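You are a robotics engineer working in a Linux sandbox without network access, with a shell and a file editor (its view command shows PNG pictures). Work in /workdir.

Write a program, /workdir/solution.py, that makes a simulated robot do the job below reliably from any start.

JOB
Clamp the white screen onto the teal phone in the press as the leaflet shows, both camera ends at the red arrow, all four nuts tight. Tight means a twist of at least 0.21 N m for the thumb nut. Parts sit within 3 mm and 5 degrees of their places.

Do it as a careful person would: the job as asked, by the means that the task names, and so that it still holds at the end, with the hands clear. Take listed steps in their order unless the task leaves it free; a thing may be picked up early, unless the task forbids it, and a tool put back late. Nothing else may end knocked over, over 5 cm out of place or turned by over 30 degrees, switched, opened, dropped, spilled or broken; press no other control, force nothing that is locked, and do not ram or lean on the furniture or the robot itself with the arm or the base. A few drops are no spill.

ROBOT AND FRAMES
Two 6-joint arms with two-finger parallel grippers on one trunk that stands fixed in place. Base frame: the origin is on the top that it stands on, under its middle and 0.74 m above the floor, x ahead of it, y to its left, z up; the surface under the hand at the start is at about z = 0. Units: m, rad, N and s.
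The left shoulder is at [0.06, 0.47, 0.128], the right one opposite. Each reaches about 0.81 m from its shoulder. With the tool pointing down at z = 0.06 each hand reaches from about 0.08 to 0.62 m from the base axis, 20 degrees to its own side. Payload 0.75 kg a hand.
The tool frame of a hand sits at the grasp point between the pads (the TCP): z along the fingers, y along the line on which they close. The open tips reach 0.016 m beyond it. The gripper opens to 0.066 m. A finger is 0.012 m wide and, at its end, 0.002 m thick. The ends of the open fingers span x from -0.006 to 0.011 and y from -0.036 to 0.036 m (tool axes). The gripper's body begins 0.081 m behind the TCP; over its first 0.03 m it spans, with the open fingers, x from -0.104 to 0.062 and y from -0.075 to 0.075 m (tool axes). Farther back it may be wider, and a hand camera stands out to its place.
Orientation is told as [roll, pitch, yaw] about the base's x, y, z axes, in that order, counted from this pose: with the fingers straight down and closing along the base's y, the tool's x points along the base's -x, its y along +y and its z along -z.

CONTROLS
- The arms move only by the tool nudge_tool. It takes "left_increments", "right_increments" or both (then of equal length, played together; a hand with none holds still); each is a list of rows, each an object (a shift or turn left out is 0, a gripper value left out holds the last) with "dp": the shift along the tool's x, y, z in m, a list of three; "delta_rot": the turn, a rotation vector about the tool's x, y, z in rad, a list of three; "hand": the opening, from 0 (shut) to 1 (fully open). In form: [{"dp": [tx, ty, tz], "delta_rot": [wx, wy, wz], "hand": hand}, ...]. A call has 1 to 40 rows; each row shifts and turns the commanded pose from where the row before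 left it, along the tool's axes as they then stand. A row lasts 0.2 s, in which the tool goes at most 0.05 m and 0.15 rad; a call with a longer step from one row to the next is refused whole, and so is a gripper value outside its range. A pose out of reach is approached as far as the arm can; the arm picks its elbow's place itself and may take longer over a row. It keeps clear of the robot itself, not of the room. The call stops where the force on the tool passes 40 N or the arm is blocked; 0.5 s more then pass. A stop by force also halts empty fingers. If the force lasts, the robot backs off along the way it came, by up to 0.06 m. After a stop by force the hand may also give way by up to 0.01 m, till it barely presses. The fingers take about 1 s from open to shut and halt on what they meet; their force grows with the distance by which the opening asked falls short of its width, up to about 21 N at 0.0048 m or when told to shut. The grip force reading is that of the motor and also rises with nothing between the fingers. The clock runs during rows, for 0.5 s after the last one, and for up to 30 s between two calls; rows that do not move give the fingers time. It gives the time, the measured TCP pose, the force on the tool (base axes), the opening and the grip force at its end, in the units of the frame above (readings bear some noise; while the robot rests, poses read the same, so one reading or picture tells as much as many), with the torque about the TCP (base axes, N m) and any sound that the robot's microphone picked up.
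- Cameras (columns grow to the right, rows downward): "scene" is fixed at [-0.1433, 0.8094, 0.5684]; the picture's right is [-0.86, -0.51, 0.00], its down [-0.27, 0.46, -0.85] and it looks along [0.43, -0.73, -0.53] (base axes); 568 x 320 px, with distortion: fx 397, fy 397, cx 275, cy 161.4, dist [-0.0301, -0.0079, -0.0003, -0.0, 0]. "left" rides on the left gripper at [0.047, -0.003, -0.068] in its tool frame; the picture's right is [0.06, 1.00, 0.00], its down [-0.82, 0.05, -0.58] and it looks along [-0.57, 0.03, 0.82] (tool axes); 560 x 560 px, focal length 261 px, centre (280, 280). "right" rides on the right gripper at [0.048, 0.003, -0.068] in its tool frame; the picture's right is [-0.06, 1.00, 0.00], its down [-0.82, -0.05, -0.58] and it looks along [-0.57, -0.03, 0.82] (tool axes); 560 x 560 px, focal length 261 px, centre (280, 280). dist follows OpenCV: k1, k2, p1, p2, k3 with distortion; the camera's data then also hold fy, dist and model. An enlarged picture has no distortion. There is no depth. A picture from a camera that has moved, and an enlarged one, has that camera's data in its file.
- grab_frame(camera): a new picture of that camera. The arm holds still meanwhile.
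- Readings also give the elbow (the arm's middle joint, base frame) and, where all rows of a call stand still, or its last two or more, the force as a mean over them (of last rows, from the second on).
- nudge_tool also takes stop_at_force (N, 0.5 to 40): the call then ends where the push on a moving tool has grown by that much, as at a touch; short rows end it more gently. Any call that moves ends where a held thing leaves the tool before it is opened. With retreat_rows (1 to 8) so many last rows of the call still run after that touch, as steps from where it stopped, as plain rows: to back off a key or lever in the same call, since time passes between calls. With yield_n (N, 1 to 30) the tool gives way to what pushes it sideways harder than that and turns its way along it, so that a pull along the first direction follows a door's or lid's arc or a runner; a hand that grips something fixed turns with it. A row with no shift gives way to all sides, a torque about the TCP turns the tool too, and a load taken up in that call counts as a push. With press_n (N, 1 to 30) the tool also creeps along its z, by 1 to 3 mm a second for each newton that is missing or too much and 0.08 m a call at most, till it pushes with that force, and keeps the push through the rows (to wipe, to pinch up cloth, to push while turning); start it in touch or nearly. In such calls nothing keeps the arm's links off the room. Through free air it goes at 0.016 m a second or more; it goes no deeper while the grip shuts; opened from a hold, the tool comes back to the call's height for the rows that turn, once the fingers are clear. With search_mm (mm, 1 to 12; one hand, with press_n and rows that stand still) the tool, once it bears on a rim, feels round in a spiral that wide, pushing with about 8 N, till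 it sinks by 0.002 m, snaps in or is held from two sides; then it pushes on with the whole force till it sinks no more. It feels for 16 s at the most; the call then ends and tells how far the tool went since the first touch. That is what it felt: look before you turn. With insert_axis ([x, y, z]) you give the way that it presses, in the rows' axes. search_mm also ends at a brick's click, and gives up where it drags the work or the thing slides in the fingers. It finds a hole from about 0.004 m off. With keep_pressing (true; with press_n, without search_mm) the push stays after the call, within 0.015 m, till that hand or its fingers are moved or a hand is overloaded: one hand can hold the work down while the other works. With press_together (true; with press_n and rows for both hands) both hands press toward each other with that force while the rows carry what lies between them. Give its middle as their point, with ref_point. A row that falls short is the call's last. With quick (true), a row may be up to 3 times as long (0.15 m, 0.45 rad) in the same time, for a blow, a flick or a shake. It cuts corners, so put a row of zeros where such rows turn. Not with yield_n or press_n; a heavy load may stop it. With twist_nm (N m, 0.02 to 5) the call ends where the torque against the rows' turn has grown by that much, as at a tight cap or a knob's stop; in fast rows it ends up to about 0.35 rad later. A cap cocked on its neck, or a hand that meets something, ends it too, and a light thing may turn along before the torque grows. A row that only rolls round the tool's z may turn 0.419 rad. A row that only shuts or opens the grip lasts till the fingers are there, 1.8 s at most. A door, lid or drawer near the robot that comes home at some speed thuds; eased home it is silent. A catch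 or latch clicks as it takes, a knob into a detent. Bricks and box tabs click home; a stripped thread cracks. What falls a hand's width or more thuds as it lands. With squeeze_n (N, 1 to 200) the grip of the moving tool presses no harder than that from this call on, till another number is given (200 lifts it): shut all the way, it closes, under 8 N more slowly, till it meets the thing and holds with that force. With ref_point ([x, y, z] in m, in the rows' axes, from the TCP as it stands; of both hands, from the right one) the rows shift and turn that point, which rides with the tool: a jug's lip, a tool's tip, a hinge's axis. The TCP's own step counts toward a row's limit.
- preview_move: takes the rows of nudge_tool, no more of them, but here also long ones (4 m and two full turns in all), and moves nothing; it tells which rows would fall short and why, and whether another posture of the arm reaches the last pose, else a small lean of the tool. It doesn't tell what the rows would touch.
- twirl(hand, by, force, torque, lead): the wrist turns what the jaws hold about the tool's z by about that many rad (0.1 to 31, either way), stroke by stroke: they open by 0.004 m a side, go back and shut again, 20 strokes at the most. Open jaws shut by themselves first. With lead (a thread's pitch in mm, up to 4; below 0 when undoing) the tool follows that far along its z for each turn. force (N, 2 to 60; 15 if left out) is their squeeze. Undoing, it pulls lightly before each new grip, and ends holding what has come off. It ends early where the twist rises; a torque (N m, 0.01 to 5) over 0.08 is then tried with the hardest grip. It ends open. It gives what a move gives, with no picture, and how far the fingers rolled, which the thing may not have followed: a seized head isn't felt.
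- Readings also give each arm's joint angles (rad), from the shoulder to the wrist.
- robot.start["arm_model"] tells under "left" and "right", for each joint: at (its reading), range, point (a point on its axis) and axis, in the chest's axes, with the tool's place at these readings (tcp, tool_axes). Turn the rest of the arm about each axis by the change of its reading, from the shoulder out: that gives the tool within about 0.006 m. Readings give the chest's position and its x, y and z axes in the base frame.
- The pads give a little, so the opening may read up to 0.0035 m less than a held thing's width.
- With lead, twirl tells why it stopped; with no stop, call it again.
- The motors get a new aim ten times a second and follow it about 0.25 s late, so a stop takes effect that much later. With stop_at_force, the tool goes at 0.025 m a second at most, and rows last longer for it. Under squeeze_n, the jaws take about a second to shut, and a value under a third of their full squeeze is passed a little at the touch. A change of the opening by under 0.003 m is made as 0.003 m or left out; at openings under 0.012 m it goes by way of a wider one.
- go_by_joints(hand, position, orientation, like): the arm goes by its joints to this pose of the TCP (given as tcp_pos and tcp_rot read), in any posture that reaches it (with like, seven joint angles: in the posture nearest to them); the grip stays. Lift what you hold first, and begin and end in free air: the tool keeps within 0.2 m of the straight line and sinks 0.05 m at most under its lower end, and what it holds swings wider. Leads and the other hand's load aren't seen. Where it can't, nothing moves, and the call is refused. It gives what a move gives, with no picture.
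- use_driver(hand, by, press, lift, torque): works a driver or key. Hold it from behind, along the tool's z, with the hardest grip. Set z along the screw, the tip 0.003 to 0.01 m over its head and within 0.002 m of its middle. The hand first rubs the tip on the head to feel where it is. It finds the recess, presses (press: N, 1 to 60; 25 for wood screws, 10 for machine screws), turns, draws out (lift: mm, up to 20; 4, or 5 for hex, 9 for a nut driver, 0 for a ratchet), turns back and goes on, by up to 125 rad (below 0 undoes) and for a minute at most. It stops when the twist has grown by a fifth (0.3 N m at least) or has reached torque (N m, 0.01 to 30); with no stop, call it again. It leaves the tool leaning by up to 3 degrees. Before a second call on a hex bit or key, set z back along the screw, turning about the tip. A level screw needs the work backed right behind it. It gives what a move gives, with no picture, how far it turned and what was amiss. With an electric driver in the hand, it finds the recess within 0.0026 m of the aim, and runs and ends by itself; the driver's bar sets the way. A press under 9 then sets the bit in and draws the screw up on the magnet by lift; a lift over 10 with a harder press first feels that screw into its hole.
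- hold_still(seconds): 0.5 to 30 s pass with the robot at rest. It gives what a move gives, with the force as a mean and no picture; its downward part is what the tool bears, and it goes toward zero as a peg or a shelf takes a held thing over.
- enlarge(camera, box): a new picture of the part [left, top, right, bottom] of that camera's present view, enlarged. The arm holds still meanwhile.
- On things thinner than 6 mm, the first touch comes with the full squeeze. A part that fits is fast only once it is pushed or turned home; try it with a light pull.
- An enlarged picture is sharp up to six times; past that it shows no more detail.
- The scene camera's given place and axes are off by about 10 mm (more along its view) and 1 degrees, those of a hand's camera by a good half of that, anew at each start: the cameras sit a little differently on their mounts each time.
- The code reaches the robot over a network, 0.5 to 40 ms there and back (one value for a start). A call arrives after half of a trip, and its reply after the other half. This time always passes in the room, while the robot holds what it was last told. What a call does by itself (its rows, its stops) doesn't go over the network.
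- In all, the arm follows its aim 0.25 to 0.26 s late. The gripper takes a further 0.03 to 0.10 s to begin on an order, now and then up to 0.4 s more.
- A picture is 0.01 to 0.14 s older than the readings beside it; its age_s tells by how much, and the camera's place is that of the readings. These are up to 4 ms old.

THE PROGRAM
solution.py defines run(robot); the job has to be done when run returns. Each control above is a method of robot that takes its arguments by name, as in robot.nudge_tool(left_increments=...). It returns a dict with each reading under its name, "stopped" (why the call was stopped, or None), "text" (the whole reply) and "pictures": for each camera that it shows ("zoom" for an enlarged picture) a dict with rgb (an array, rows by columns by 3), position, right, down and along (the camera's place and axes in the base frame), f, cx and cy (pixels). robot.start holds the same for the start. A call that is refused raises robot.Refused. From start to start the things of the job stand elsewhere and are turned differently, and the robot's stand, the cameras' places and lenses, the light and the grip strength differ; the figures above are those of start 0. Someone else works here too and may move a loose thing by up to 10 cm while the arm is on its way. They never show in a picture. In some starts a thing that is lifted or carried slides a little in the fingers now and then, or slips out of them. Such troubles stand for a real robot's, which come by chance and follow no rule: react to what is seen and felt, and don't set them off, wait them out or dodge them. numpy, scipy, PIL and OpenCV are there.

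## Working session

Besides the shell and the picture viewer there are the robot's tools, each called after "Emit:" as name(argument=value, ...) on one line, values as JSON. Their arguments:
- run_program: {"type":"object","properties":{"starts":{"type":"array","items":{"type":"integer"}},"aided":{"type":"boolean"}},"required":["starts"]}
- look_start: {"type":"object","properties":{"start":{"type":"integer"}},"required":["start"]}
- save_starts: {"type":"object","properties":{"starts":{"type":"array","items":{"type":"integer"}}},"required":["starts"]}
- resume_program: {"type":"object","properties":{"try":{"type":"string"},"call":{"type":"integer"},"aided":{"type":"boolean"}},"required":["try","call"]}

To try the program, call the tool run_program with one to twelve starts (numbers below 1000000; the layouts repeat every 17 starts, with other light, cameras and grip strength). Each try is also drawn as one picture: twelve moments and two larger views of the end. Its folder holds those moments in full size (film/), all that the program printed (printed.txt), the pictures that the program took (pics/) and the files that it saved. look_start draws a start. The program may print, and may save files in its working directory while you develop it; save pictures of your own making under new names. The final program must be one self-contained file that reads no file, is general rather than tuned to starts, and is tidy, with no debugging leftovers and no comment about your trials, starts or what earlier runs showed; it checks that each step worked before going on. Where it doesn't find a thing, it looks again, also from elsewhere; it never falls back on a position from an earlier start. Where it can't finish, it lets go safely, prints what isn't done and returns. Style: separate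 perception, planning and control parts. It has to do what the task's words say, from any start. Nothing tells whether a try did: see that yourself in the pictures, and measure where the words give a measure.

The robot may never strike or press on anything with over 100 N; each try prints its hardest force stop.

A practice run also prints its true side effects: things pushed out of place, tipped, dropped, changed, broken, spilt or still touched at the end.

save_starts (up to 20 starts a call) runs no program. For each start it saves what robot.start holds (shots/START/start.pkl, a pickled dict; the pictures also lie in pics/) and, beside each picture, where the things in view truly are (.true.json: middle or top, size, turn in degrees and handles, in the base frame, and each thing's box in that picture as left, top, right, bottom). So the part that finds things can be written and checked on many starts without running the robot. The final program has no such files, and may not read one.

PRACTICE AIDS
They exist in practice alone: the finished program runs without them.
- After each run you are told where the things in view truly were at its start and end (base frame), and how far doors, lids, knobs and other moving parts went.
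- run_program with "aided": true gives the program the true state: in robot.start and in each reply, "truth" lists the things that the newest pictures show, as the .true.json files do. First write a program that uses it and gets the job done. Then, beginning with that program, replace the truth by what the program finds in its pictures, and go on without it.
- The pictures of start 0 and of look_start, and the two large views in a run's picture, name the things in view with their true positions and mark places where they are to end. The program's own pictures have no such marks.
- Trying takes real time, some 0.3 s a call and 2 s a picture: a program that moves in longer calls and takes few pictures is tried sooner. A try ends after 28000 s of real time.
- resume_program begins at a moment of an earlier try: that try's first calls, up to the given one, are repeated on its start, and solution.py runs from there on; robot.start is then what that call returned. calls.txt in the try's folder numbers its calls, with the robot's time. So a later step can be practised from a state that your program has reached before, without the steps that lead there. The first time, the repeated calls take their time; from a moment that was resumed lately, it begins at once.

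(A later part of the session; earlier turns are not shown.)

```bash
cd /workdir && cat src/a_geometry.py src/b_things.py
```

```text
"""Loads the screen press as its leaflet shows and tightens the four thumb nuts.

The file has five parts: geometry, the things of the job, perception, planning and control,
followed by the job itself. Lengths are in millimetres and angles in radians; a pose is a
4 x 4 matrix, and a twist is a shift followed by a rotation vector.
"""
import itertools
from contextlib import suppress
from dataclasses import dataclass

import cv2
import numpy as np
from scipy.spatial import ConvexHull
from scipy.spatial.transform import Rotation

inv = np.linalg.inv
norm = np.linalg.norm


class Trouble(Exception):
    """A step did not work out."""


# ======================================================================================
# Geometry
# ======================================================================================

def rot_y(angle):
    c, s = np.cos(angle), np.sin(angle)
    return np.array([[c, 0, s], [0, 1, 0], [-s, 0, c]])


def rot_z(angle):
    c, s = np.cos(angle), np.sin(angle)
    return np.array([[c, -s, 0], [s, c, 0], [0, 0, 1]])


def pose(position=(0, 0, 0), rotation=None):
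    result = np.eye(4)
    result[:3, 3] = position
    if rotation is not None:
        result[:3, :3] = rotation
    return result


def level_pose(x, y, z=0.0, yaw=0.0):
    return pose((x, y, z), rot_z(yaw))


def from_twist(twist):
    return pose(twist[:3], cv2.Rodrigues(np.asarray(twist[3:], float))[0])


def to_twist(matrix):
    return np.r_[matrix[:3, 3], Rotation.from_matrix(matrix[:3, :3]).as_rotvec()]


def transform(matrix, points):
    return np.asarray(points) @ matrix[:3, :3].T + matrix[:3, 3]


def shifted(matrix, offset):
    return pose(matrix[:3, 3] + offset, matrix[:3, :3])


def raised(matrix, height):
    return shifted(matrix, (0, 0, height))


def yaw_of(matrix):
    return np.arctan2(matrix[1, 0], matrix[0, 0])


def tilt_of(matrix):
    return np.arccos(np.clip(matrix[2, 2], -1, 1))


def levelled(matrix, height=None):
    x, y, z = matrix[:3, 3]
    return level_pose(x, y, z if height is None else height, yaw_of(matrix))


def unit(vector):
    return vector / max(norm(vector), 1e-9)


def wrap(angle, period=2 * np.pi):
    return (angle + period / 2) % period - period / 2


def circle(radius, count, centre=(0, 0)):
    angles = np.arange(count) * 2 * np.pi / count
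    return np.c_[np.cos(angles), np.sin(angles)] * radius + centre


def rectangle(x0, x1, y0, y1):
    return np.array([[x1, y1], [x0, y1], [x0, y0], [x1, y0]], float)


def rounded_rectangle(half_x, half_y, radius):
    return np.array([[sx * (half_x - radius) + radius * np.cos(a),
                      sy * (half_y - radius) + radius * np.sin(a)]
                     for k, (sx, sy) in enumerate(CORNERS)
                     for a in np.linspace(k, k + 1, 4) * np.pi / 2])


CORNERS = ((1, 1), (-1, 1), (-1, -1), (1, -1))
FINGERS_DOWN = np.diag([-1.0, 1.0, -1.0])


def tool_axes(yaw, tilt=0.0):
    """The tool pointing down and facing `yaw`, with its tips swung ahead by `tilt`."""
    return rot_z(yaw) @ rot_y(-tilt) @ FINGERS_DOWN


class Linkage:
    """The nominal kinematics of one arm, with the elbow up and the wrist unflipped."""

    UPPER_ARM, ELBOW_BEND, FOREARM, HAND = 305.85, 0.19595, 300.0, 199.7
    LOW = np.array([-3.054, -1.815, 0.035, -3.054, -1.83, -3.054])
    HIGH = np.array([3.054, 1.22, 3.1, 3.054, 2.199, 3.054])

    def __init__(self, shoulder):
        self.shoulder = np.asarray(shoulder, float)

    def points(self, q):
        """The elbow, the wrist centre and the tool's pose."""
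        waist = rot_z(q[0])
        forearm = waist @ rot_y(q[1] + q[2])
        tool = forearm @ rot_z(q[3]) @ rot_y(q[4]) @ rot_z(q[5])
        elbow = self.shoulder + self.UPPER_ARM * (waist @ rot_y(q[1] + self.ELBOW_BEND))[:, 2]
        wrist = elbow + self.FOREARM * forearm[:, 2]
        return elbow, wrist, pose(wrist + self.HAND * tool[:, 2], tool)

    def forward(self, q):
        return self.points(q)[2]

    def inverse(self, tool):
        """The joint angles for a tool pose, or None when it is out of reach."""
        wrist = tool[:3, 3] - self.HAND * tool[:3, 2] - self.shoulder
        a, b = self.UPPER_ARM, self.FOREARM
        cosine = (wrist @ wrist - a * a - b * b) / (2 * a * b)
        if abs(cosine) > 1:
            return None
        bend = np.arccos(cosine)
        waist = np.arctan2(wrist[1], wrist[0])
        lean = (np.arctan2(np.hypot(*wrist[:2]), wrist[2])
                - np.arctan2(b * np.sin(bend), a + b * np.cos(bend)))
        rest = (rot_z(waist) @ rot_y(lean + bend)).T @ tool[:3, :3]
        return np.array([waist, lean - self.ELBOW_BEND, bend + self.ELBOW_BEND,
                         np.arctan2(rest[1, 2], rest[0, 2]), tilt_of(rest),
                         np.arctan2(rest[2, 1], -rest[2, 0])])

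    def gravity_torques(self, q, weights=(8, 8, 9, 0)):
        """What the weights of upper arm, forearm, hand and load put on joints 2 to 5, in N m."""
        elbow, wrist, tool = self.points(q)
        centres = np.array([0.3 * self.shoulder + 0.7 * elbow, 0.45 * elbow + 0.55 * wrist,
                            wrist + 90 * tool[:3, 2], tool[:3, 3]])
        weights = np.outer(weights, [0, 0, -0.001])
        forearm = rot_z(q[0]) @ rot_y(q[1] + q[2])
        joints = ((self.shoulder, forearm[:, 1], 0), (elbow, forearm[:, 1], 1),
                  (wrist, forearm[:, 2], 2), (wrist, (forearm @ rot_z(q[3]))[:, 1], 2))
        return np.array([np.cross(centres[k:] - point, weights[k:]).sum(0) @ axis
                         for point, axis, k in joints])


# ======================================================================================
# The things of the job: what they look like and where they belong
# ======================================================================================

OTHER, TABLE, LIGHT, SLATE, BLACK, BLUE, CYAN, TEAL, RED, YELLOW, HIDDEN = range(11)

BASE_TOP, STUD_TOP, STUD_RADIUS = 17.5, 56.0, 3.95
STUD = np.array([86.1, 46.05])
POCKET, POCKET_DEPTH = np.array([58.35, 25.35]), 5.6
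BLOCK_HEIGHT, SLEEVE_HEIGHT, NUT_HEIGHT, PLATE_THICKNESS = 24.0, 21.0, 15.0, 10.0
PLATE_SEAT, NUT_SEAT, PITCH, REST_HEIGHT = 39.0, 49.0, 1.25, 11.0
ARROW = np.array([(-83, -6), (-83, -2), (-83, 2), (-83, 6), (-87, -3.5), (-87, 0), (-87, 3.5),
                  (-91, 0)])
SHOULDERS = {"left": (60, 470, 128), "right": (60, -470, 128)}


class Shape:
    """A rigid thing as edges, patches of colour and convex solids, in its own frame.

    A `plain` thing is too dark to show any edges but those of its silhouette.
    """

    def __init__(self, plain=False):
        self.plain = plain
        self.edges = np.zeros((0, 6))
        self.patches = np.zeros((0, 3))
        self.colours = np.zeros(0, int)
        self.rods = []
        self.solids = []
        self.corners = np.zeros((0, 3))

    def line(self, start, end, count, margin=0.1):
        start, way = np.array(start, float), np.subtract(end, start)
        points = start + np.outer(np.linspace(margin, 1 - margin, count), way)
        self.edges = np.r_[self.edges, np.c_[points, np.tile(unit(way), (count, 1))]]

    def loop(self, outline, z, count, margin=0.15):
        for start, end in zip(outline, np.roll(outline, 1, 0)):
            self.line((*start, z), (*end, z), count, margin)

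    def border(self, x0, x1, y0, y1, z, radius, counts):
        """The straight stretches of a rectangle with rounded corners."""
        for y in (y0, y1):
            self.line((x0 + radius, y, z), (x1 - radius, y, z), counts[0], 0.02)
        for x in (x0, x1):
            self.line((x, y0 + radius, z), (x, y1 - radius, z), counts[1], 0.02)

    def ring(self, radius, z, count, centre=(0, 0)):
        out = circle(1, count)
        self.edges = np.r_[self.edges, np.c_[out * radius + centre, np.full(count, z),
                                             -out[:, 1], out[:, 0], np.zeros(count)]]

    def rod(self, radius, start, end, count):
        """A cylinder, whose two outlines depend on where it is seen from."""
        self.rods.append((radius, np.linspace(start, end, count), unit(np.subtract(end, start))))

    def paint(self, colour, places, z):
        places = np.reshape(places, (-1, 2))
        self.patches = np.r_[self.patches, np.c_[places, np.full(len(places), z)]]
        self.colours = np.r_[self.colours, np.full(len(places), colour)]

    def solid(self, corners):
        planes = ConvexHull(corners).equations
        self.solids.append(planes[np.unique(planes.round(5), axis=0, return_index=True)[1]])
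        self.corners = np.r_[self.corners, corners]

    def prism(self, outline, z0, z1):
        self.solid([(*point, z) for point in outline for z in (z0, z1)])

    def edges_from(self, eye):
        if self.plain:
            rays = self.edges[:, :3] - eye
            aside = np.cross(rays, self.edges[:, 3:])
            aside *= 0.05 / norm(aside, axis=1, keepdims=True)
            one, other = (self.hides(eye, eye + 2 * (rays + way), 0) for way in (aside, -aside))
            return self.edges[one != other]
        rows = [self.edges]
        for radius, axis, along in self.rods:
            aside = np.cross(along, eye - axis[0])
            half = np.arccos(radius / max(norm(aside), radius))
            for way in (1, -1):
                out = np.cos(half) * np.cross(unit(aside), along) + way * np.sin(half) * unit(aside)
                rows.append(np.c_[axis + radius * out, np.tile(along, (len(axis), 1))])
        return np.vstack(rows)

    def hides(self, eye, points, margin):
        """Which points the solids, grown by `margin`, hide from the eye."""
        hidden = np.zeros(len(points), bool)
        for planes in self.solids:
            near = planes[:, :3] @ eye + planes[:, 3] - margin
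            far = points @ planes[:, :3].T + planes[:, 3] - margin
            cut = near / np.where(abs(near - far) < 1e-9, 1e-9, near - far)
            enter = np.where((near > 0) & (far <= 0), cut, 0).max(1)
            leave = np.where((near <= 0) & (far > 0), cut, 1).min(1)
            hidden |= (enter < leave) & ~((near > 0) & (far > 0)).any(1)
        return hidden

    def distance(self, points):
        """A lower bound on each point's distance from the solids, negative inside."""
        return np.min([(points @ planes[:, :3].T + planes[:, 3]).max(1)
                       for planes in self.solids], axis=0)


def grid(xs, ys):
    return np.array(list(itertools.product(xs, ys)), float)


def stud_shape():
    shape = Shape()
    shape.ring(3.0, STUD_TOP, 20)
    shape.rod(STUD_RADIUS, (0, 0, STUD_TOP - 8), (0, 0, STUD_TOP - 1.5), 8)
    shape.prism(circle(STUD_RADIUS, 12), BASE_TOP, STUD_TOP - 1)
    return shape


def base_shape():
    shape = Shape()
    shape.border(-102, 102, -64, 64, BASE_TOP, 7, (36, 22))
    half = 12.35
    inner, outer = POCKET - half, POCKET + half
    for corner in CORNERS:
        pocket = rectangle(-half, half, -half, half) + POCKET * corner
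        shape.loop(pocket, BASE_TOP, 6)
        shape.loop(pocket, BASE_TOP - POCKET_DEPTH, 4, 0.2)
        shape.rod(STUD_RADIUS, (*STUD * corner, BASE_TOP + 5), (*STUD * corner, STUD_TOP - 4), 6)
        shape.ring(3.0, STUD_TOP, 8, STUD * corner)
        shape.prism(circle(STUD_RADIUS, 8, STUD * corner), BASE_TOP, STUD_TOP - 1)
    shape.loop([(-98.7, 0), (-79.85, 13.65), (-79.85, -13.65)], BASE_TOP, 7)
    shape.prism(rounded_rectangle(102, 64, 7), 0, BASE_TOP - POCKET_DEPTH)
    for strip in ((-102, 102, outer[1], 64), (-102, 102, -64, -outer[1]),
                  (-102, 102, -inner[1], inner[1]), (-102, -outer[0], -64, 64),
                  (outer[0], 102, -64, 64), (-inner[0], inner[0], -64, 64)):
        shape.prism(rectangle(*strip), 0, BASE_TOP)
    shape.paint(SLATE, grid(np.linspace(-68, 68, 7), (-59, -43, 0, 43, 59)), BASE_TOP)
    shape.paint(SLATE, grid((-96, -78, 78, 96), (-28, 28)), BASE_TOP)
    shape.paint(SLATE, grid((80, 88, 96), (-6, 6)), BASE_TOP)
    shape.paint(RED, ARROW, BASE_TOP)
    return shape


def block_shape():
    shape = Shape()
    half, wall, lip, foot = 12.0, 3.95, 6.35, 0.7
    top, floor, bevel = BLOCK_HEIGHT, 5.55, BLOCK_HEIGHT - 2.4
    shape.loop([(half, half), (-half, half), (-half, lip), (lip, lip), (lip, -half),
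                (half, -half)], top, 6)
    for z in (bevel, floor):
        shape.line((-half, wall, z), (wall, wall, z), 6)
        shape.line((wall, -half, z), (wall, wall, z), 6)
    shape.line((-half, -half, floor), (wall, -half, floor), 6)
    shape.line((-half, -half, floor), (-half, wall, floor), 6)
    for x, y, z0, z1 in ((half, half, foot, top), (-half, half, foot, top),
                         (half, -half, foot, top), (-half, wall, floor, bevel),
                         (wall, -half, floor, bevel)):
        shape.line((x, y, z0), (x, y, z1), 6, 0.15)
    shape.line((-half, -half, foot), (-half, -half, floor), 2, 0.3)
    shape.loop(rectangle(-half, half, -half, half), foot, 7)
    shape.prism(rectangle(-half, half, -half, half), 0, floor)
    profile = ((half, 0), (half, top), (lip, top), (wall, bevel), (wall, 0))
    shape.solid([(u, side, z) for u, z in profile for side in (-half, half)])
    shape.solid([(side, u, z) for u, z in profile for side in (-half, half)])
    shape.paint(BLUE, [(9, t) for t in (-9, -3, 3, 9)] + [(t, 9) for t in (-9, -3, 3)], top)
    shape.paint(BLUE, grid((-9, -4, 1), (-9, -4, 1)), floor)
    shape.paint(BLUE, grid((-8, 0, 8), (-8, 0, 8)), 0)
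    for z in (4, 12, 20):
        shape.paint(BLUE, [(half, -8), (half, 8), (-8, half), (8, half), (-half, 8),
                           (8, -half)], z)
    return shape


def sleeve_shape():
    shape = Shape()
    for z in (0, SLEEVE_HEIGHT):
        shape.ring(8.95, z, 30)
        shape.ring(4.5, z, 18)
        shape.paint(LIGHT, circle(6.7, 10), z)
        shape.paint(BLACK, circle(0.8, 3), z)
    shape.rod(8.95, (0, 0, 2), (0, 0, SLEEVE_HEIGHT - 2), 9)
    shape.prism(circle(8.95, 30), 0, SLEEVE_HEIGHT)
    return shape


def nut_shape():
    shape = Shape()
    for z in (4.93, NUT_HEIGHT):
        shape.loop(circle(14, 12), z, 4, 0.2)
    shape.loop(circle(7, 12), 0, 2, 0.3)
    for z in (0, NUT_HEIGHT):
        shape.ring(4.29, z, 18)
    shape.prism(circle(14, 12), 4.93, NUT_HEIGHT)
    shape.prism(circle(7, 12), 0, 4.93)
    shape.paint(YELLOW, np.r_[circle(11.5, 12), circle(7, 6)], NUT_HEIGHT)
    shape.paint(YELLOW, circle(11.5, 12), 4.93)
    return shape


def plate_shape():
    shape = Shape()
    top = PLATE_THICKNESS
    shape.border(-100, 100, -60, 60, top - 0.7, 3, (36, 22))
    for corner in CORNERS:
        shape.ring(4.9, top, 12, STUD * corner)
    shape.prism(rectangle(-100, 100, -60, 60), 0, top - 0.7)
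    shape.solid([(*point, z) for z, inset in ((top, 1), (13, 0), (36.6, 0), (39, 1), (40, 3.3))
                 for point in rounded_rectangle(28 - inset, 10 - inset, 6 - inset)])
    for (sx, sy), z in zip(CORNERS, (13.2, 13.2, 36.6, 36.6)):
        shape.rod(6, (22 * sx, 4 * sy, 16), (22 * sx, 4 * sy, 34), 4)
        shape.rod(3.3, (24.7 * sx, -4, z), (24.7 * sx, 4, z), 8)
        shape.rod(3.3, (-21, 6.7 * sx, z), (21, 6.7 * sx, z), 6)
    shape.prism(circle(14, 8), top, top + 4)
    shape.paint(LIGHT, grid(np.linspace(-70, 70, 6), (-54, -34, 34, 54)), top)
    shape.paint(LIGHT, grid((-94, -74, -54, 54, 74, 94), (-22, 0, 22)), top)
    shape.paint(BLACK, grid(np.linspace(-18, 18, 6), (-2, 2)), 40)
    return shape


def closed_press_shape():
    """What is to be seen of the press once its plate is on."""
    shape = Shape()
    top = PLATE_SEAT + PLATE_THICKNESS
    shape.border(-100, 100, -60, 60, top - 0.7, 3, (30, 18))
    shape.border(-102, 102, -64, 64, BASE_TOP, 7, (30, 18))
    shape.prism(rectangle(-100, 100, -60, 60), PLATE_SEAT, top - 0.7)
    shape.prism(rounded_rectangle(102, 64, 7), 0, BASE_TOP)
    for corner in CORNERS:
        shape.ring(3.0, STUD_TOP, 10, STUD * corner)
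        shape.rod(STUD_RADIUS, (*STUD * corner, top + 1), (*STUD * corner, STUD_TOP - 2), 4)
    shape.paint(LIGHT, grid(np.linspace(-60, 60, 6), (-54, -34, 34, 54)), top)
    return shape


def flat_shape(thickness, colour=None):
    shape = Shape()
    shape.border(-62, 62, -29, 29, thickness, 7.3, (24, 14))
    shape.border(-62, 62, -29, 29, 0, 7.3, (12, 7))
    shape.prism(rounded_rectangle(62, 29, 7.3), 0, thickness)
    if colour is not None:
        shape.paint(colour, grid(np.linspace(-57, 57, 9), (-25, -9, 9, 25)), thickness)
    return shape


def phone_shape():
    top = 6.5
    shape = flat_shape(top)
    shape.border(-23.5, 44.7, -22.6, 11.5, top, 3, (14, 8))
    shape.line((-52.3, -20, top), (-52.3, 20, top), 8)
    shape.line((-28, 22.7, top), (44, 22.7, top), 12)
    shape.paint(BLACK, grid(np.linspace(-19, 40, 6), (-18, -6, 7)), top)
    shape.paint(TEAL, grid((-44, -37, -30), (-17, -6, 6, 17)), top)
    shape.paint(YELLOW, grid((53,), (-11, -6, 0, 5, 10)), top)
    return shape


def bezel_shape():
    top = 2.0
    shape = Shape(plain=True)
    for z in (0, top):
        shape.border(-62, 62, -29, 29, z, 7.3, (20, 12))
        shape.border(-59, 59, -26, 26, z, 5, (20, 12))
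    for strip in ((-58, 58, 26, 29), (-58, 58, -29, -26), (59, 62, -25, 25),
                  (-62, -59, -25, 25)):
        shape.prism(rectangle(*strip), 0, top)
    shape.paint(BLACK, grid(np.linspace(-52, 52, 10), (-27.5, 27.5)), top)
    shape.paint(BLACK, grid((-60.5, 60.5), np.linspace(-19, 19, 6)), top)
    return shape


def screen_shape():
    top = 3.0
    shape = flat_shape(top)
    shape.border(-48, 52, -26, 26, top, 2, (18, 12))
    shape.paint(BLACK, grid(np.linspace(-26, 46, 4), (-16, 16)), top)
    shape.paint(LIGHT, grid((57,), np.linspace(-20, 20, 7)), top)
    shape.paint(LIGHT, grid((-50.5, -59), (-20, -10, 10, 20)), top)
    shape.paint(RED, grid((-44, -38), (15, 22)), top)
    return shape


def leaflet_shape():
    """An A3 board that leans back, with its origin in the middle of its lower edge."""
    def face(across, up):
        return np.array([up * np.sin(0.475), 210 - across, up * np.cos(0.475)])
    shape = Shape()
    for across in (0, 420):
        shape.line(face(across, 0), face(across, 298), 24, 0.03)
    for up in (0, 298):
        shape.line(face(0, up), face(420, up), 36, 0.03)
    margin = np.r_[grid(range(10, 420, 25), (10,)), grid((8, 412), range(30, 290, 40))]
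    for colour, spots in ((LIGHT, margin), (RED, grid((248, 260, 272), (224, 230))),
                          (YELLOW, grid((246, 258, 270), (143, 150))),
                          (YELLOW, grid((348, 360, 372), (127, 133)))):
        for spot in spots:
            shape.paint(colour, face(*spot)[:2], face(*spot)[2])
    shape.paint(TABLE, grid((-12,), range(-200, 201, 25)), 0)
    shape.solid([face(across, up) + (depth, 0, 0) for across, up in grid((0, 420), (0, 298))
                 for depth in (0, 5)] + [(170, 210, 0), (170, -210, 0)])
    return shape


def stand_shape():
    """The robot's own post and the feet of its arms."""
    shape = Shape()
    shape.prism(circle(55, 12), 0, 700)
    for shoulder in SHOULDERS.values():
        for radius, height in ((108, 22), (78, 100), (62, 170)):
            shape.prism(circle(radius, 12, shoulder[:2]), 0, height)
    return shape


def mat_shape():
    shape = Shape()
    shape.prism(rectangle(-148, 148, -130, 130), 0, 1.5)
    shape.loop(rectangle(-148, 148, -130, 130), 0, 24, 0.02)
    return shape


FINGER_TIP, PAD_CENTRE = 16.13, 2.3


def finger_corners(gap, side):
    """The corners of one finger's hull in the tool frame, from the tip backward."""
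    sections = ((0, -2.54, 7.13, 0, 2.25), (38, -16.3, 14.8, 3.85, 18.7),
                (75, -30, 32, 7.6, 28))
    return np.array([(x, side * (gap / 2 + y), FINGER_TIP - back)
                     for back, x0, x1, y0, y1 in sections for x in (x0, x1) for y in (y0, y1)])


def fingers_shape(gap):
    """The outlines that the two fingers show to their hand's camera."""
    shape = Shape()
    for side in (1, -1):
        mirror, shift = np.array([1, side, 1]), np.array([0, gap / 2, FINGER_TIP])
        back, front, outer = shift + [[-2.54, 0.02, 0], [7.13, 0.08, 0], [7.13, 2.245, 0]]
        for start, end, count in ((back, back + 52 * np.array([-0.363, 0.101, -1]), 20),
                                  (back, front, 8),
                                  (outer, outer + 37 * np.array([0.202, 0.434, -1]), 16)):
            shape.line(start * mirror, end * mirror, count)
        for depth in (2, 6, 10, 14):
            shape.paint(BLACK, [(x, side * (gap / 2 + 0.1 * depth)) for x in (0, 5)],
                        FINGER_TIP - depth)
    return shape


@dataclass(eq=False)
class Kind:
    """One sort of thing.

    `period` is the turn after which it looks the same (0 for a round thing), `anchor` a point
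    on its top with the colour seen there, and `rest` the height of what it lies on at first.
    """
    name: str
    shape: Shape
    period: float = 0.0
    anchor: tuple = None
    rest: float = 0.0

    def __post_init__(self):
        corners = self.shape.corners
        self.radius = norm(corners[:, :2], axis=1).max()
        self.height = corners[:, 2].max()
        self.middle = np.array([0, 0, self.height / 2])
        step = np.clip(self.radius / 8, 5, 12)
        span = np.arange(-self.radius - 12, self.radius + 12, step)
        spots = np.c_[grid(span, span), np.ones(len(span) ** 2)]
        spots = spots[abs(self.shape.distance(spots + self.middle * (self.radius < 30)) - 10) < 4]
        self.surroundings = spots[::1 + len(spots) // 40]
        self.outline = np.r_[corners, self.shape.edges[::2, :3]]

    def spin(self, shift, most=0.12):
        """The turn about its own axis that moves its rim by `shift`, if that can be seen."""
        return min(most, shift / self.radius) if self.period else 0.0

    def bottom(self, place):
        return transform(place, self.shape.corners)[:, 2].min()

    def set_at(self, point, rotation):
        """The pose with this rotation in which the thing stands on a point of a level surface."""
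        place = pose(point - rotation @ self.middle, rotation)
        return raised(place, point[2] - self.bottom(place))

    def foot(self, place):
        """The point on which the thing stands at this pose."""
        return np.r_[transform(place, self.middle)[:2], self.bottom(place)]


TURN = 2 * np.pi
STAND = Kind("robot's stand", stand_shape())
LEAFLET = Kind("leaflet", leaflet_shape())
MAT = Kind("mat", mat_shape())
BASE = Kind("press base", base_shape(), TURN, ((0, 0, BASE_TOP), SLATE))
BLOCK = Kind("corner block", block_shape(), TURN, ((0, 0, 12), BLUE))
PAD = Kind("silicone pad", flat_shape(4.0, RED), TURN / 2, ((0, 0, 4), RED), REST_HEIGHT)
PHONE = Kind("phone", phone_shape(), TURN, ((-37, 0, 6.5), TEAL), REST_HEIGHT)
BEZEL = Kind("bezel", bezel_shape(), TURN / 2, ((0, 27.5, 2), BLACK), REST_HEIGHT)
SCREEN = Kind("screen", screen_shape(), TURN, ((-41, 18, 3), RED), REST_HEIGHT)
CUSHION = Kind("cushion", flat_shape(6.0, YELLOW), TURN / 2, ((0, 0, 6), YELLOW), REST_HEIGHT)
SLEEVE = Kind("sleeve", sleeve_shape(), 0.0, ((6.7, 0, SLEEVE_HEIGHT), LIGHT))
PLATE = Kind("pressure plate", plate_shape(), TURN / 2, ((0, 0, 40), BLACK))
NUT = Kind("thumb nut", nut_shape(), TURN / 12, ((9, 0, NUT_HEIGHT), YELLOW))
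CLOSED_PRESS, STUD_END = closed_press_shape(), stud_shape()
FLATS = (PAD, PHONE, BEZEL, SCREEN, CUSHION)
SMALL = (BLOCK, NUT, SLEEVE)


def attitudes(kind):
    """The rotations in which a thing that has fallen may come to lie."""
    quarter = TURN / 4
    tippings = {BLOCK: [rot_y(quarter) @ rot_z(k * quarter) for k in range(4)] + [rot_y(2 * quarter)],
                NUT: [rot_y(quarter), rot_y(2 * quarter)], SLEEVE: [rot_y(quarter)]}
    return [np.eye(3), *tippings.get(kind, ())]


def at_rest(kind, rotation):
    """The nearest rotation in which a thing rests on a level surface."""
    up = rotation[2]
    if kind is BLOCK or abs(up[2]) > 0.7:
        up = up * (abs(up) == abs(up).max())
    else:
        up = up * (1, 1, 0)
    return Rotation.align_vectors([(0, 0, 1)], [rotation @ up])[0].as_matrix() @ rotation


def seats_of(kind):
    """Where the things of a kind belong, in the press's frame, whose arrow points along -x."""
    if kind is BLOCK:
        return [level_pose(*POCKET * corner, BASE_TOP - POCKET_DEPTH, k * TURN / 4)
                for k, corner in enumerate(CORNERS)]
    if kind in FLATS:
        return [level_pose(0, 0, BASE_TOP + sum(flat.height for flat in FLATS[:FLATS.index(kind)]))]
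    if kind is PLATE:
        return [level_pose(0, 0, PLATE_SEAT)]
    height = BASE_TOP if kind is SLEEVE else NUT_SEAT
    return [level_pose(*STUD * corner, height) for corner in CORNERS]
```

```bash
cd /workdir && cat src/c_perception.py
```

```text
# ======================================================================================
# Perception
# ======================================================================================

def log_colours(rgb):
    """Redness, blueness and brightness, which a camera's cast and gain only shift."""
    logs = np.log(cv2.GaussianBlur(rgb.astype(np.float32), (0, 0), 0.7) + 8)
    return np.dstack([logs[..., 0] - logs[..., 1], logs[..., 2] - logs[..., 1], logs[..., 1]])


def label_colours(relative):
    """Names each pixel's colour, given relative to that of the table."""
    red, blue, bright = np.moveaxis(relative, -1, 0)
    rules = ((RED, (red > 0.5) & (blue > -0.4)),
             (YELLOW, (blue < -0.3) | ((blue < -0.15) & (bright > 0.25))),
             (BLUE, (blue > 0.52) & (blue > 0.25 - 0.4 * red)),
             (SLATE, (abs(red + 0.2) < 0.11) & (abs(blue - 0.3) < 0.085) & (abs(bright + 0.65) < 0.5)),
             (BLACK, (bright < -0.8) & (red > -0.85)),
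             (CYAN, red < -1.45),
             (TEAL, (red < -0.6) & (blue < 0.45)),
             (TABLE, (abs(red) < 0.07) & (abs(blue + 0.02) < 0.075) & (bright > -0.8)),
             (LIGHT, (abs(red + 0.05) < 0.1) & (abs(blue - 0.14) < 0.1) & (bright > -0.75)))
    return np.select([rule for _, rule in rules], [label for label, _ in rules], OTHER).astype("u1")


class View:
    """One picture of a hand camera, with the joint angles and finger gap it was taken at."""

    def __init__(self, picture, side, q, gap):
        self.rgb, self.side, self.q, self.gap = picture["rgb"], side, q, gap
        self.focal = picture["f"]
        self.centre = np.array([picture["cx"], picture["cy"]]) - 0.5
        self.size = np.array(self.rgb.shape[1::-1])
        self.image = self.labels = self.blocked = None
        self.levels = []

    def prepare(self, table_colour, mount=None):
        """Works out colours and edges; given the camera's mount, the fingers are blanked."""
        relative = log_colours(self.rgb) - table_colour
        self.labels = label_colours(relative)
        fingers = np.zeros(self.labels.shape, np.uint8)
        if mount is not None:
            for side in (1, -1):
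                corners = transform(inv(mount), finger_corners(self.gap, side))
                corners[:, 2] = corners[:, 2].clip(8)
                cv2.fillConvexPoly(fingers, cv2.convexHull(self.project(corners).astype("i4")), 1)
            reach = 2 * int(self.focal / 60) + 1
            fingers = cv2.dilate(fingers, np.ones((reach, reach))) & (relative[..., 2] < -0.8)
            fingers &= self.labels == BLACK
            fingers = cv2.dilate(cv2.morphologyEx(fingers, cv2.MORPH_OPEN, np.ones((3, 3))),
                                 np.ones((7, 7)))
        self.blocked = fingers > 0
        self.labels[self.blocked] = HIDDEN
        self.image = cv2.GaussianBlur(16 * np.sqrt(self.rgb.astype(np.float32) + 4), (0, 0), 0.7)
        gx, gy = (cv2.Sobel(self.image, -1, *order, scale=1 / 8) for order in ((1, 0), (0, 1)))
        gain = ~self.blocked / ((gx * gx + gy * gy).sum(2) + 20)
        layers = [(gx * gx - gy * gy).sum(2) * gain, (2 * gx * gy).sum(2) * gain]
        layers += [np.where(self.blocked, 0.35, self.labels == label) for label in range(HIDDEN)]
        stack = np.dstack(layers).astype(np.float32)
        self.levels = []
        for _ in range(6):
            level = cv2.copyMakeBorder(cv2.GaussianBlur(stack, (0, 0), 0.8), 1, 1, 1, 1,
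                                       cv2.BORDER_CONSTANT)
            level[[0, -1], :, 2:] = level[:, [0, -1], 2:] = 0.3
            self.levels.append(level.astype(np.float16))
            stack = cv2.pyrDown(stack)
            stack[..., :2] *= 1.7
        return self

    def project(self, points):
        return points[..., :2] / np.maximum(points[..., 2:], 1) * self.focal + self.centre

    def rays(self, pixels):
        return np.c_[(pixels - self.centre) / self.focal, np.ones(len(pixels))]

    def shows(self, points):
        """Which points, in the camera's frame, lie in the picture and clear of the fingers."""
        pixels = self.project(points)
        inside = (points[:, 2] > 10) & ((pixels > 3) & (pixels < self.size - 4)).all(1)
        x, y = pixels[inside].round().astype(int).T
        inside[inside] = ~self.blocked[y, x]
        return inside

    def look_up(self, level, poses, points, layers):
        """Each layer's values where the points land under each of many poses."""
        stack, values = self.levels[level], []
        for some in np.array_split(poses, 1 + len(poses) // 3000):
            pixels = self.project(points @ some[:, :3, :3].transpose(0, 2, 1) + some[:, None, :3, 3])
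            x, y = ((pixels[..., k] / 2 ** level + 1.5).clip(0, stack.shape[1 - k] - 1).astype(int)
                    for k in (0, 1))
            values.append([stack[y, x, layer] for layer in layers])
        return np.concatenate(values, axis=1, dtype=np.float32)

    def normals(self, place, edges):
        """The pixels of edge points and the unit normals of the edges there."""
        points = transform(place, edges[:, :3])
        pixels = self.project(points)
        along = self.project(points + 0.1 * edges[:, 3:] @ place[:3, :3].T) - pixels
        along /= norm(along, axis=1, keepdims=True) + 1e-9
        return pixels, np.c_[-along[:, 1], along[:, 0]]

    def nearest_edges(self, pixels, normals, reach):
        """How far along each normal the likeliest edge lies, and whether there is one."""
        steps = np.arange(-reach - 2, reach + 3)
        along = np.c_[normals[:, 1], -normals[:, 0]]
        profile = 0
        for offset in (-1.5, -0.5, 0.5, 1.5):
            spots = ((pixels + offset * along)[:, None] + steps[:, None] * normals[:, None])
            profile += cv2.remap(self.image, spots.astype(np.float32), None, cv2.INTER_LINEAR,
                                 borderMode=cv2.BORDER_REPLICATE)
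        slope = norm(profile[:, 2:] - profile[:, :-2], axis=2) / 14
        before, middle, after = slope[:, :-2], slope[:, 1:-1], slope[:, 2:]
        weight = ((middle >= before) & (middle > after) & (middle > 1.6)) * np.sqrt(
            middle.clip(0, 12)) * np.exp(-(steps[2:-2] / (0.8 * reach + 0.5)) ** 2)
        best = np.arange(len(pixels)), weight.argmax(1)
        bend = np.minimum(before[best] - 2 * middle[best] + after[best], -1e-6)
        offsets = best[1] - reach + (0.5 * (before[best] - after[best]) / bend).clip(-1, 1)
        return offsets, weight[best] > 0


@dataclass
class Sighting:
    """A thing's pose in a camera's frame, and how well the picture bears it out."""
    place: np.ndarray
    information: np.ndarray
    support: float
    colour: float
    seen: float
    merit: float

    def good(self, seen=0.2, support=0.5):
        return self.support > support and self.colour > 0.55 and self.seen >= seen


class Matcher:
    """Finds a shape in a view near an expected pose: first by sampling, then by its edges.

    `screens` lists the shapes that may hide it, each with its pose in the camera's frame.
    """

    def __init__(self, view, shape, screens=()):
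        self.view, self.shape = view, shape
        self.screens = [(screen, inv(place)) for screen, place in screens]
        self.random = np.random.default_rng(0)

    def visible(self, place):
        """The edge points and patches in sight, and their share of those facing the camera."""
        eye = inv(place)[:3, 3]
        edges = self.shape.edges_from(eye)
        points = np.r_[edges[:, :3], self.shape.patches]
        facing = ~self.shape.hides(eye, points, -0.1)
        points = transform(place, points)
        shown = facing & self.view.shows(points)
        nearer = points * (1 - 2.5 / norm(points, axis=1, keepdims=True))
        for screen, into in self.screens:
            shown[shown] = ~screen.hides(into[:3, 3], transform(into, nearer[shown]), 1.0)
        count = len(edges)
        return edges[shown[:count]], shown[count:], shown[:count].sum() / facing[:count].sum()

    def jacobian(self, place, points, normals):
        """How far points move along the normals, in pixels, with a twist of the shape."""
        seen = transform(place, points)
        slope = np.c_[normals, -(normals * seen[:, :2]).sum(1) / seen[:, 2]]
        slope = slope * self.view.focal / seen[:, 2:] @ place[:3, :3]
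        return np.c_[slope, np.cross(points, slope)]

    def sample(self, place, root, edges, patches):
        """Anneals a crowd of poses over ever sharper maps; returns a few distinct leaders."""
        view = self.view
        edges = edges[::1 + len(edges) // 130]
        pixels, normals = view.normals(place, edges)
        motion = self.jacobian(place, edges[:, :3], normals) @ root
        _, strength, axes = np.linalg.svd(motion / np.sqrt(len(edges)), full_matrices=False)
        strength = np.maximum(strength, 1e-6)
        root = root @ axes.T
        double = np.c_[normals[:, 0] ** 2 - normals[:, 1] ** 2, 2 * normals.prod(1)]
        coarsest = np.log2(max(1.0, min(strength[0] / 2, norm(np.ptp(pixels, axis=0)) / 24)))
        first = min(int(round(coarsest)), len(view.levels) - 1)
        crowd = np.r_[np.zeros((1, 6)), 1.2 * self.random.standard_normal((2500, 6))]
        for level in (first, *range(first, -1, -1)):
            twists = crowd @ root.T
            poses = np.tile(np.eye(4), (len(crowd), 1, 1))
            poses[:, :3, :3] = Rotation.from_rotvec(twists[:, 3:]).as_matrix()
            poses[:, :3, 3] = twists[:, :3]
            poses = place @ poses
            cosine, sine = view.look_up(level, poses, edges[:, :3], (0, 1))
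            score = (cosine * double[:, 0] + sine * double[:, 1]).mean(1)
            if patches.any():
                score += 0.5 * view.look_up(level, poses, self.shape.patches[patches],
                                            [2 + self.shape.colours[patches]])[0].mean(1)
            order = np.argsort(0.004 * (crowd ** 2).sum(1) - score)
            leaders = []
            while len(order) and len(leaders) < 30:
                leaders.append(order[0])
                apart = norm((crowd[order] - crowd[order[0]]) * strength, axis=1)
                order = order[apart > 0.8 * 2 ** level]
            spread = np.minimum(0.6 * 2 ** level / strength, 0.6)
            best = poses[leaders]
            crowd = np.repeat(crowd[leaders], 40, axis=0)
            jitter = spread * self.random.standard_normal(crowd.shape)
            jitter[::40] = 0
            crowd += jitter
        return best[[k for k in (0, 1, 4, 12) if k < len(best)]]

    def refine(self, place, expected, prior):
        """Pulls the shape's edges onto the picture's, with `prior` holding it to `expected`."""
        view = self.view
        for reach in (4, 3, 2, 2):
            if reach != 3:
                edges, patches, seen = self.visible(place)
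            if len(edges) < 12:
                return None
            points = edges[:, :3]
            pixels, normals = view.normals(place, edges)
            offsets, found = view.nearest_edges(pixels, normals, reach)
            targets = pixels + offsets[:, None] * normals
            for _ in range(3):
                misses = ((targets - view.project(transform(place, points))) * normals).sum(1)
                weights = found / (1 + (misses / (0.4 + 0.15 * reach)) ** 2) ** 2
                weights *= 16 * min(1.0, 30 / len(edges))
                jacobian = self.jacobian(place, points, normals)
                information = jacobian.T @ (jacobian * weights[:, None])
                strayed = to_twist(inv(expected) @ place)
                place = place @ from_twist(np.linalg.solve(
                    information + prior, jacobian.T @ (weights * misses) - prior @ strayed))
        support = np.mean(found & (abs(misses) < 0.7 + view.focal / 2500))
        colour = 1.0
        if patches.sum() > 3:
            x, y = view.project(transform(place, self.shape.patches[patches])).round().T
            shown = view.labels[y.clip(0, view.size[1] - 1).astype(int),
                                x.clip(0, view.size[0] - 1).astype(int)]
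            colour = np.mean(shown == self.shape.colours[patches])
        merit = (support + 0.5 * colour) * seen ** 0.15 - 0.004 * strayed @ prior @ strayed
        return Sighting(place, information, support, colour, seen, merit)

    def locate(self, expected, covariance):
        """The best sighting, given the covariance of the twist from the expected pose."""
        edges, patches, _ = self.visible(expected)
        if len(edges) < 12:
            return None
        covariance = covariance + 1e-9 * np.eye(6)
        starts = self.sample(expected, np.linalg.cholesky(covariance), edges, patches)
        return best_of(self.refine(start, expected, inv(covariance)) for start in starts)


def best_of(sightings):
    return max((s for s in sightings if s is not None), key=lambda s: s.merit, default=None)


def spread(shift, lift, tilt, yaw):
    """The covariance of a twist with these standard deviations."""
    return np.diag(np.square([shift, shift, lift, tilt, tilt, yaw]))


def adjoint(matrix):
    """Carries twists from the frame that `matrix` places into the frame it is placed in."""
    rotation = matrix[:3, :3]
    return np.block([[rotation, np.cross(matrix[:3, 3], rotation.T).T],
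                     [np.zeros((3, 3)), rotation]])


def on_plane(camera, rays, height):
    """Where a camera's rays meet a level plane; those that miss it land far away."""
    ways = rays @ camera[:3, :3].T
    return camera[:3, 3] + ways * (height - camera[2, 3]) / np.minimum(ways[:, 2:], -1e-3)


def in_workspace(points):
    return (abs(points[..., 0] - 300) < 420) & (abs(points[..., 1]) < 660)


def table_colour_of(views, cameras):
    """The table's colour as one camera renders it."""
    samples = []
    for view, camera in zip(views, cameras):
        pixels = grid(range(4, view.size[0], 8), range(4, view.size[1], 8))
        ground = on_plane(camera, view.rays(pixels), 0)
        x, y = pixels[(abs(ground[:, 0] - 250) < 230) & (abs(ground[:, 1]) < 500)].astype(int).T
        colours = log_colours(view.rgb)[y, x]
        samples.append(colours[(colours[:, 2] > np.log(80)) & (abs(colours[:, 0] - 0.05) < 0.2)
                               & (abs(colours[:, 1] + 0.2) < 0.22)])
    return np.median(np.vstack(samples), axis=0)


def guesses(view, camera, kind, height, allowed, grounds):
    """Level poses at which a view's colours suggest a thing of this kind, with their scores.

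    `allowed` tells for an array of points whether the thing's anchor may be there, and `grounds`
    are the colours that it may lie on.
    """
    (anchor, colour), shape = kind.anchor, kind.shape
    step, reach = np.clip(kind.radius / 18, 2.0, 8), 480 if kind in SMALL else 620
    spots = on_plane(camera, view.rays(np.argwhere(view.labels == colour)[:, ::-1]),
                     height + anchor[2])
    spots = spots[in_workspace(spots) & (norm(spots - camera[:3, 3], axis=1) < reach)]
    spots = np.unique((spots / step).round(), axis=0) * step
    spots = spots[allowed(spots), :2]
    if not len(spots):
        return []
    count = int(np.clip(kind.period * kind.radius / 6, 1, 90))
    turns = np.array([level_pose(0, 0, height, kind.period * k / count) for k in range(count)])
    poses = np.repeat(turns[None], len(spots), axis=0)
    poses[..., :2, 3] = spots[:, None] - turns[:, :2, :3] @ anchor
    poses = poses.reshape(-1, 4, 4)
    upper = ~shape.hides(np.array([0, 0, 1e4]), shape.patches, -0.1)
    level = 0 if kind in SMALL else 1
    scores = view.look_up(level, inv(camera) @ poses, shape.patches[upper],
                          [2 + shape.colours[upper]])[0].mean(1)
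    poses, scores = poses[scores > 0.15], scores[scores > 0.15]
    around = view.look_up(level, inv(camera) @ poses, kind.surroundings, np.add(grounds, 2))
    scores = np.sqrt(scores) * (0.25 + 0.75 * around.sum(0).mean(1))
    order = np.argsort(-scores)
    order = order[scores[order] > (0.6 if kind in SMALL else 0.3)]
    found = []
    while len(order) and len(found) < 6:
        found.append((scores[order[0]], poses[order[0]]))
        order = order[norm(poses[order, :2, 3] - poses[order[0], :2, 3], axis=1)
                      > min(kind.radius + 6, 40)]
    return found


class Calibration:
    """A Kalman filter over where the hands and cameras truly are, and over the press's place.

    Each arm has offsets on its joints, a give under its own weight, a twist of its stand and a
    twist of its camera's mount.
    """

    ARM_SPREAD = np.r_[0.03, 0.02, 0.02, 0.06, 0.06, 0.06, 0.002, 0.003, 0.015, 0.015,
                       5, 5, 4, 0.008, 0.008, 0.01, 4.5, 4.5, 6.5, 0.012, 0.012, 0.012]
    JITTER = spread(0.3, 0.3, 0.0016, 0.0012)

    def __init__(self, linkages, mounts):
        self.linkages, self.mounts = linkages, mounts
        size = len(self.ARM_SPREAD)
        self.slots = {side: slice(3 + k * size, 3 + (k + 1) * size) for k, side in enumerate(mounts)}
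        self.state = np.zeros(3 + 2 * size)
        self.covariance = np.diag(np.r_[0, 0, 0, self.ARM_SPREAD, self.ARM_SPREAD] ** 2)

    def _errors(self, side, q, state):
        values = (self.state if state is None else state)[self.slots[side]]
        linkage = self.linkages[side]
        offsets = values[:6] + np.r_[0, values[6:10] * linkage.gravity_torques(q), 0]
        return offsets, pose(linkage.shoulder) @ from_twist(values[10:16]) @ pose(-linkage.shoulder)

    def tool(self, side, q, state=None):
        offsets, stand = self._errors(side, q, state)
        return stand @ self.linkages[side].forward(q + offsets)

    def joints(self, side, tool):
        """The joint readings at which the tool truly has this pose, or None."""
        _, stand = self._errors(side, np.zeros(6), None)
        q = self.linkages[side].inverse(inv(stand) @ tool)
        return None if q is None else q - self._errors(side, q, None)[0]

    def shoulder(self, side):
        return self.linkages[side].shoulder + self.state[self.slots[side]][10:13]

    def mount(self, side, state=None):
        values = (self.state if state is None else state)[self.slots[side]]
        return self.mounts[side] @ from_twist(values[16:])

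    def camera(self, view, state=None):
        return self.tool(view.side, view.q, state) @ self.mount(view.side, state)

    def press(self, state=None):
        x, y, yaw = (self.state if state is None else state)[:3]
        return level_pose(x, y, 0, yaw)

    def loosen_press(self, shift, yaw, place=None):
        """Allows for the press having moved, to about `place` if that is given."""
        if place is not None:
            self.state[:3] = (*place[:2, 3], yaw_of(place))
        self.covariance[:3, :3] += np.diag(np.square([shift, shift, yaw]))

    def _linearise(self, predict, state):
        expected = predict(state)
        steps = 1e-5 * np.eye(len(state))
        back = inv(expected)
        return expected, np.array([to_twist(back @ predict(state + s)) for s in steps]).T / 1e-5

    def expect(self, side, predict):
        """A predicted pose in the camera's frame, its covariance, and the part due to jitter."""
        expected, jacobian = self._linearise(predict, self.state)
        carry = adjoint(inv(self.mount(side) @ expected))
        jitter = carry @ self.JITTER @ carry.T
        return expected, jacobian @ self.covariance @ jacobian.T + jitter, jitter

    def learn(self, predict, sighting, jitter):
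        noise = inv(sighting.information + 1e-4 * np.eye(6)) + jitter
        state = self.state
        for _ in range(3):
            expected, jacobian = self._linearise(predict, state)
            surprise = to_twist(inv(expected) @ sighting.place) + jacobian @ (state - self.state)
            gain = self.covariance @ jacobian.T @ inv(jacobian @ self.covariance @ jacobian.T + noise)
            state = self.state + gain @ surprise
        keep = np.eye(len(state)) - gain @ jacobian
        self.state = state
        self.covariance = keep @ self.covariance @ keep.T + gain @ noise @ gain.T
```

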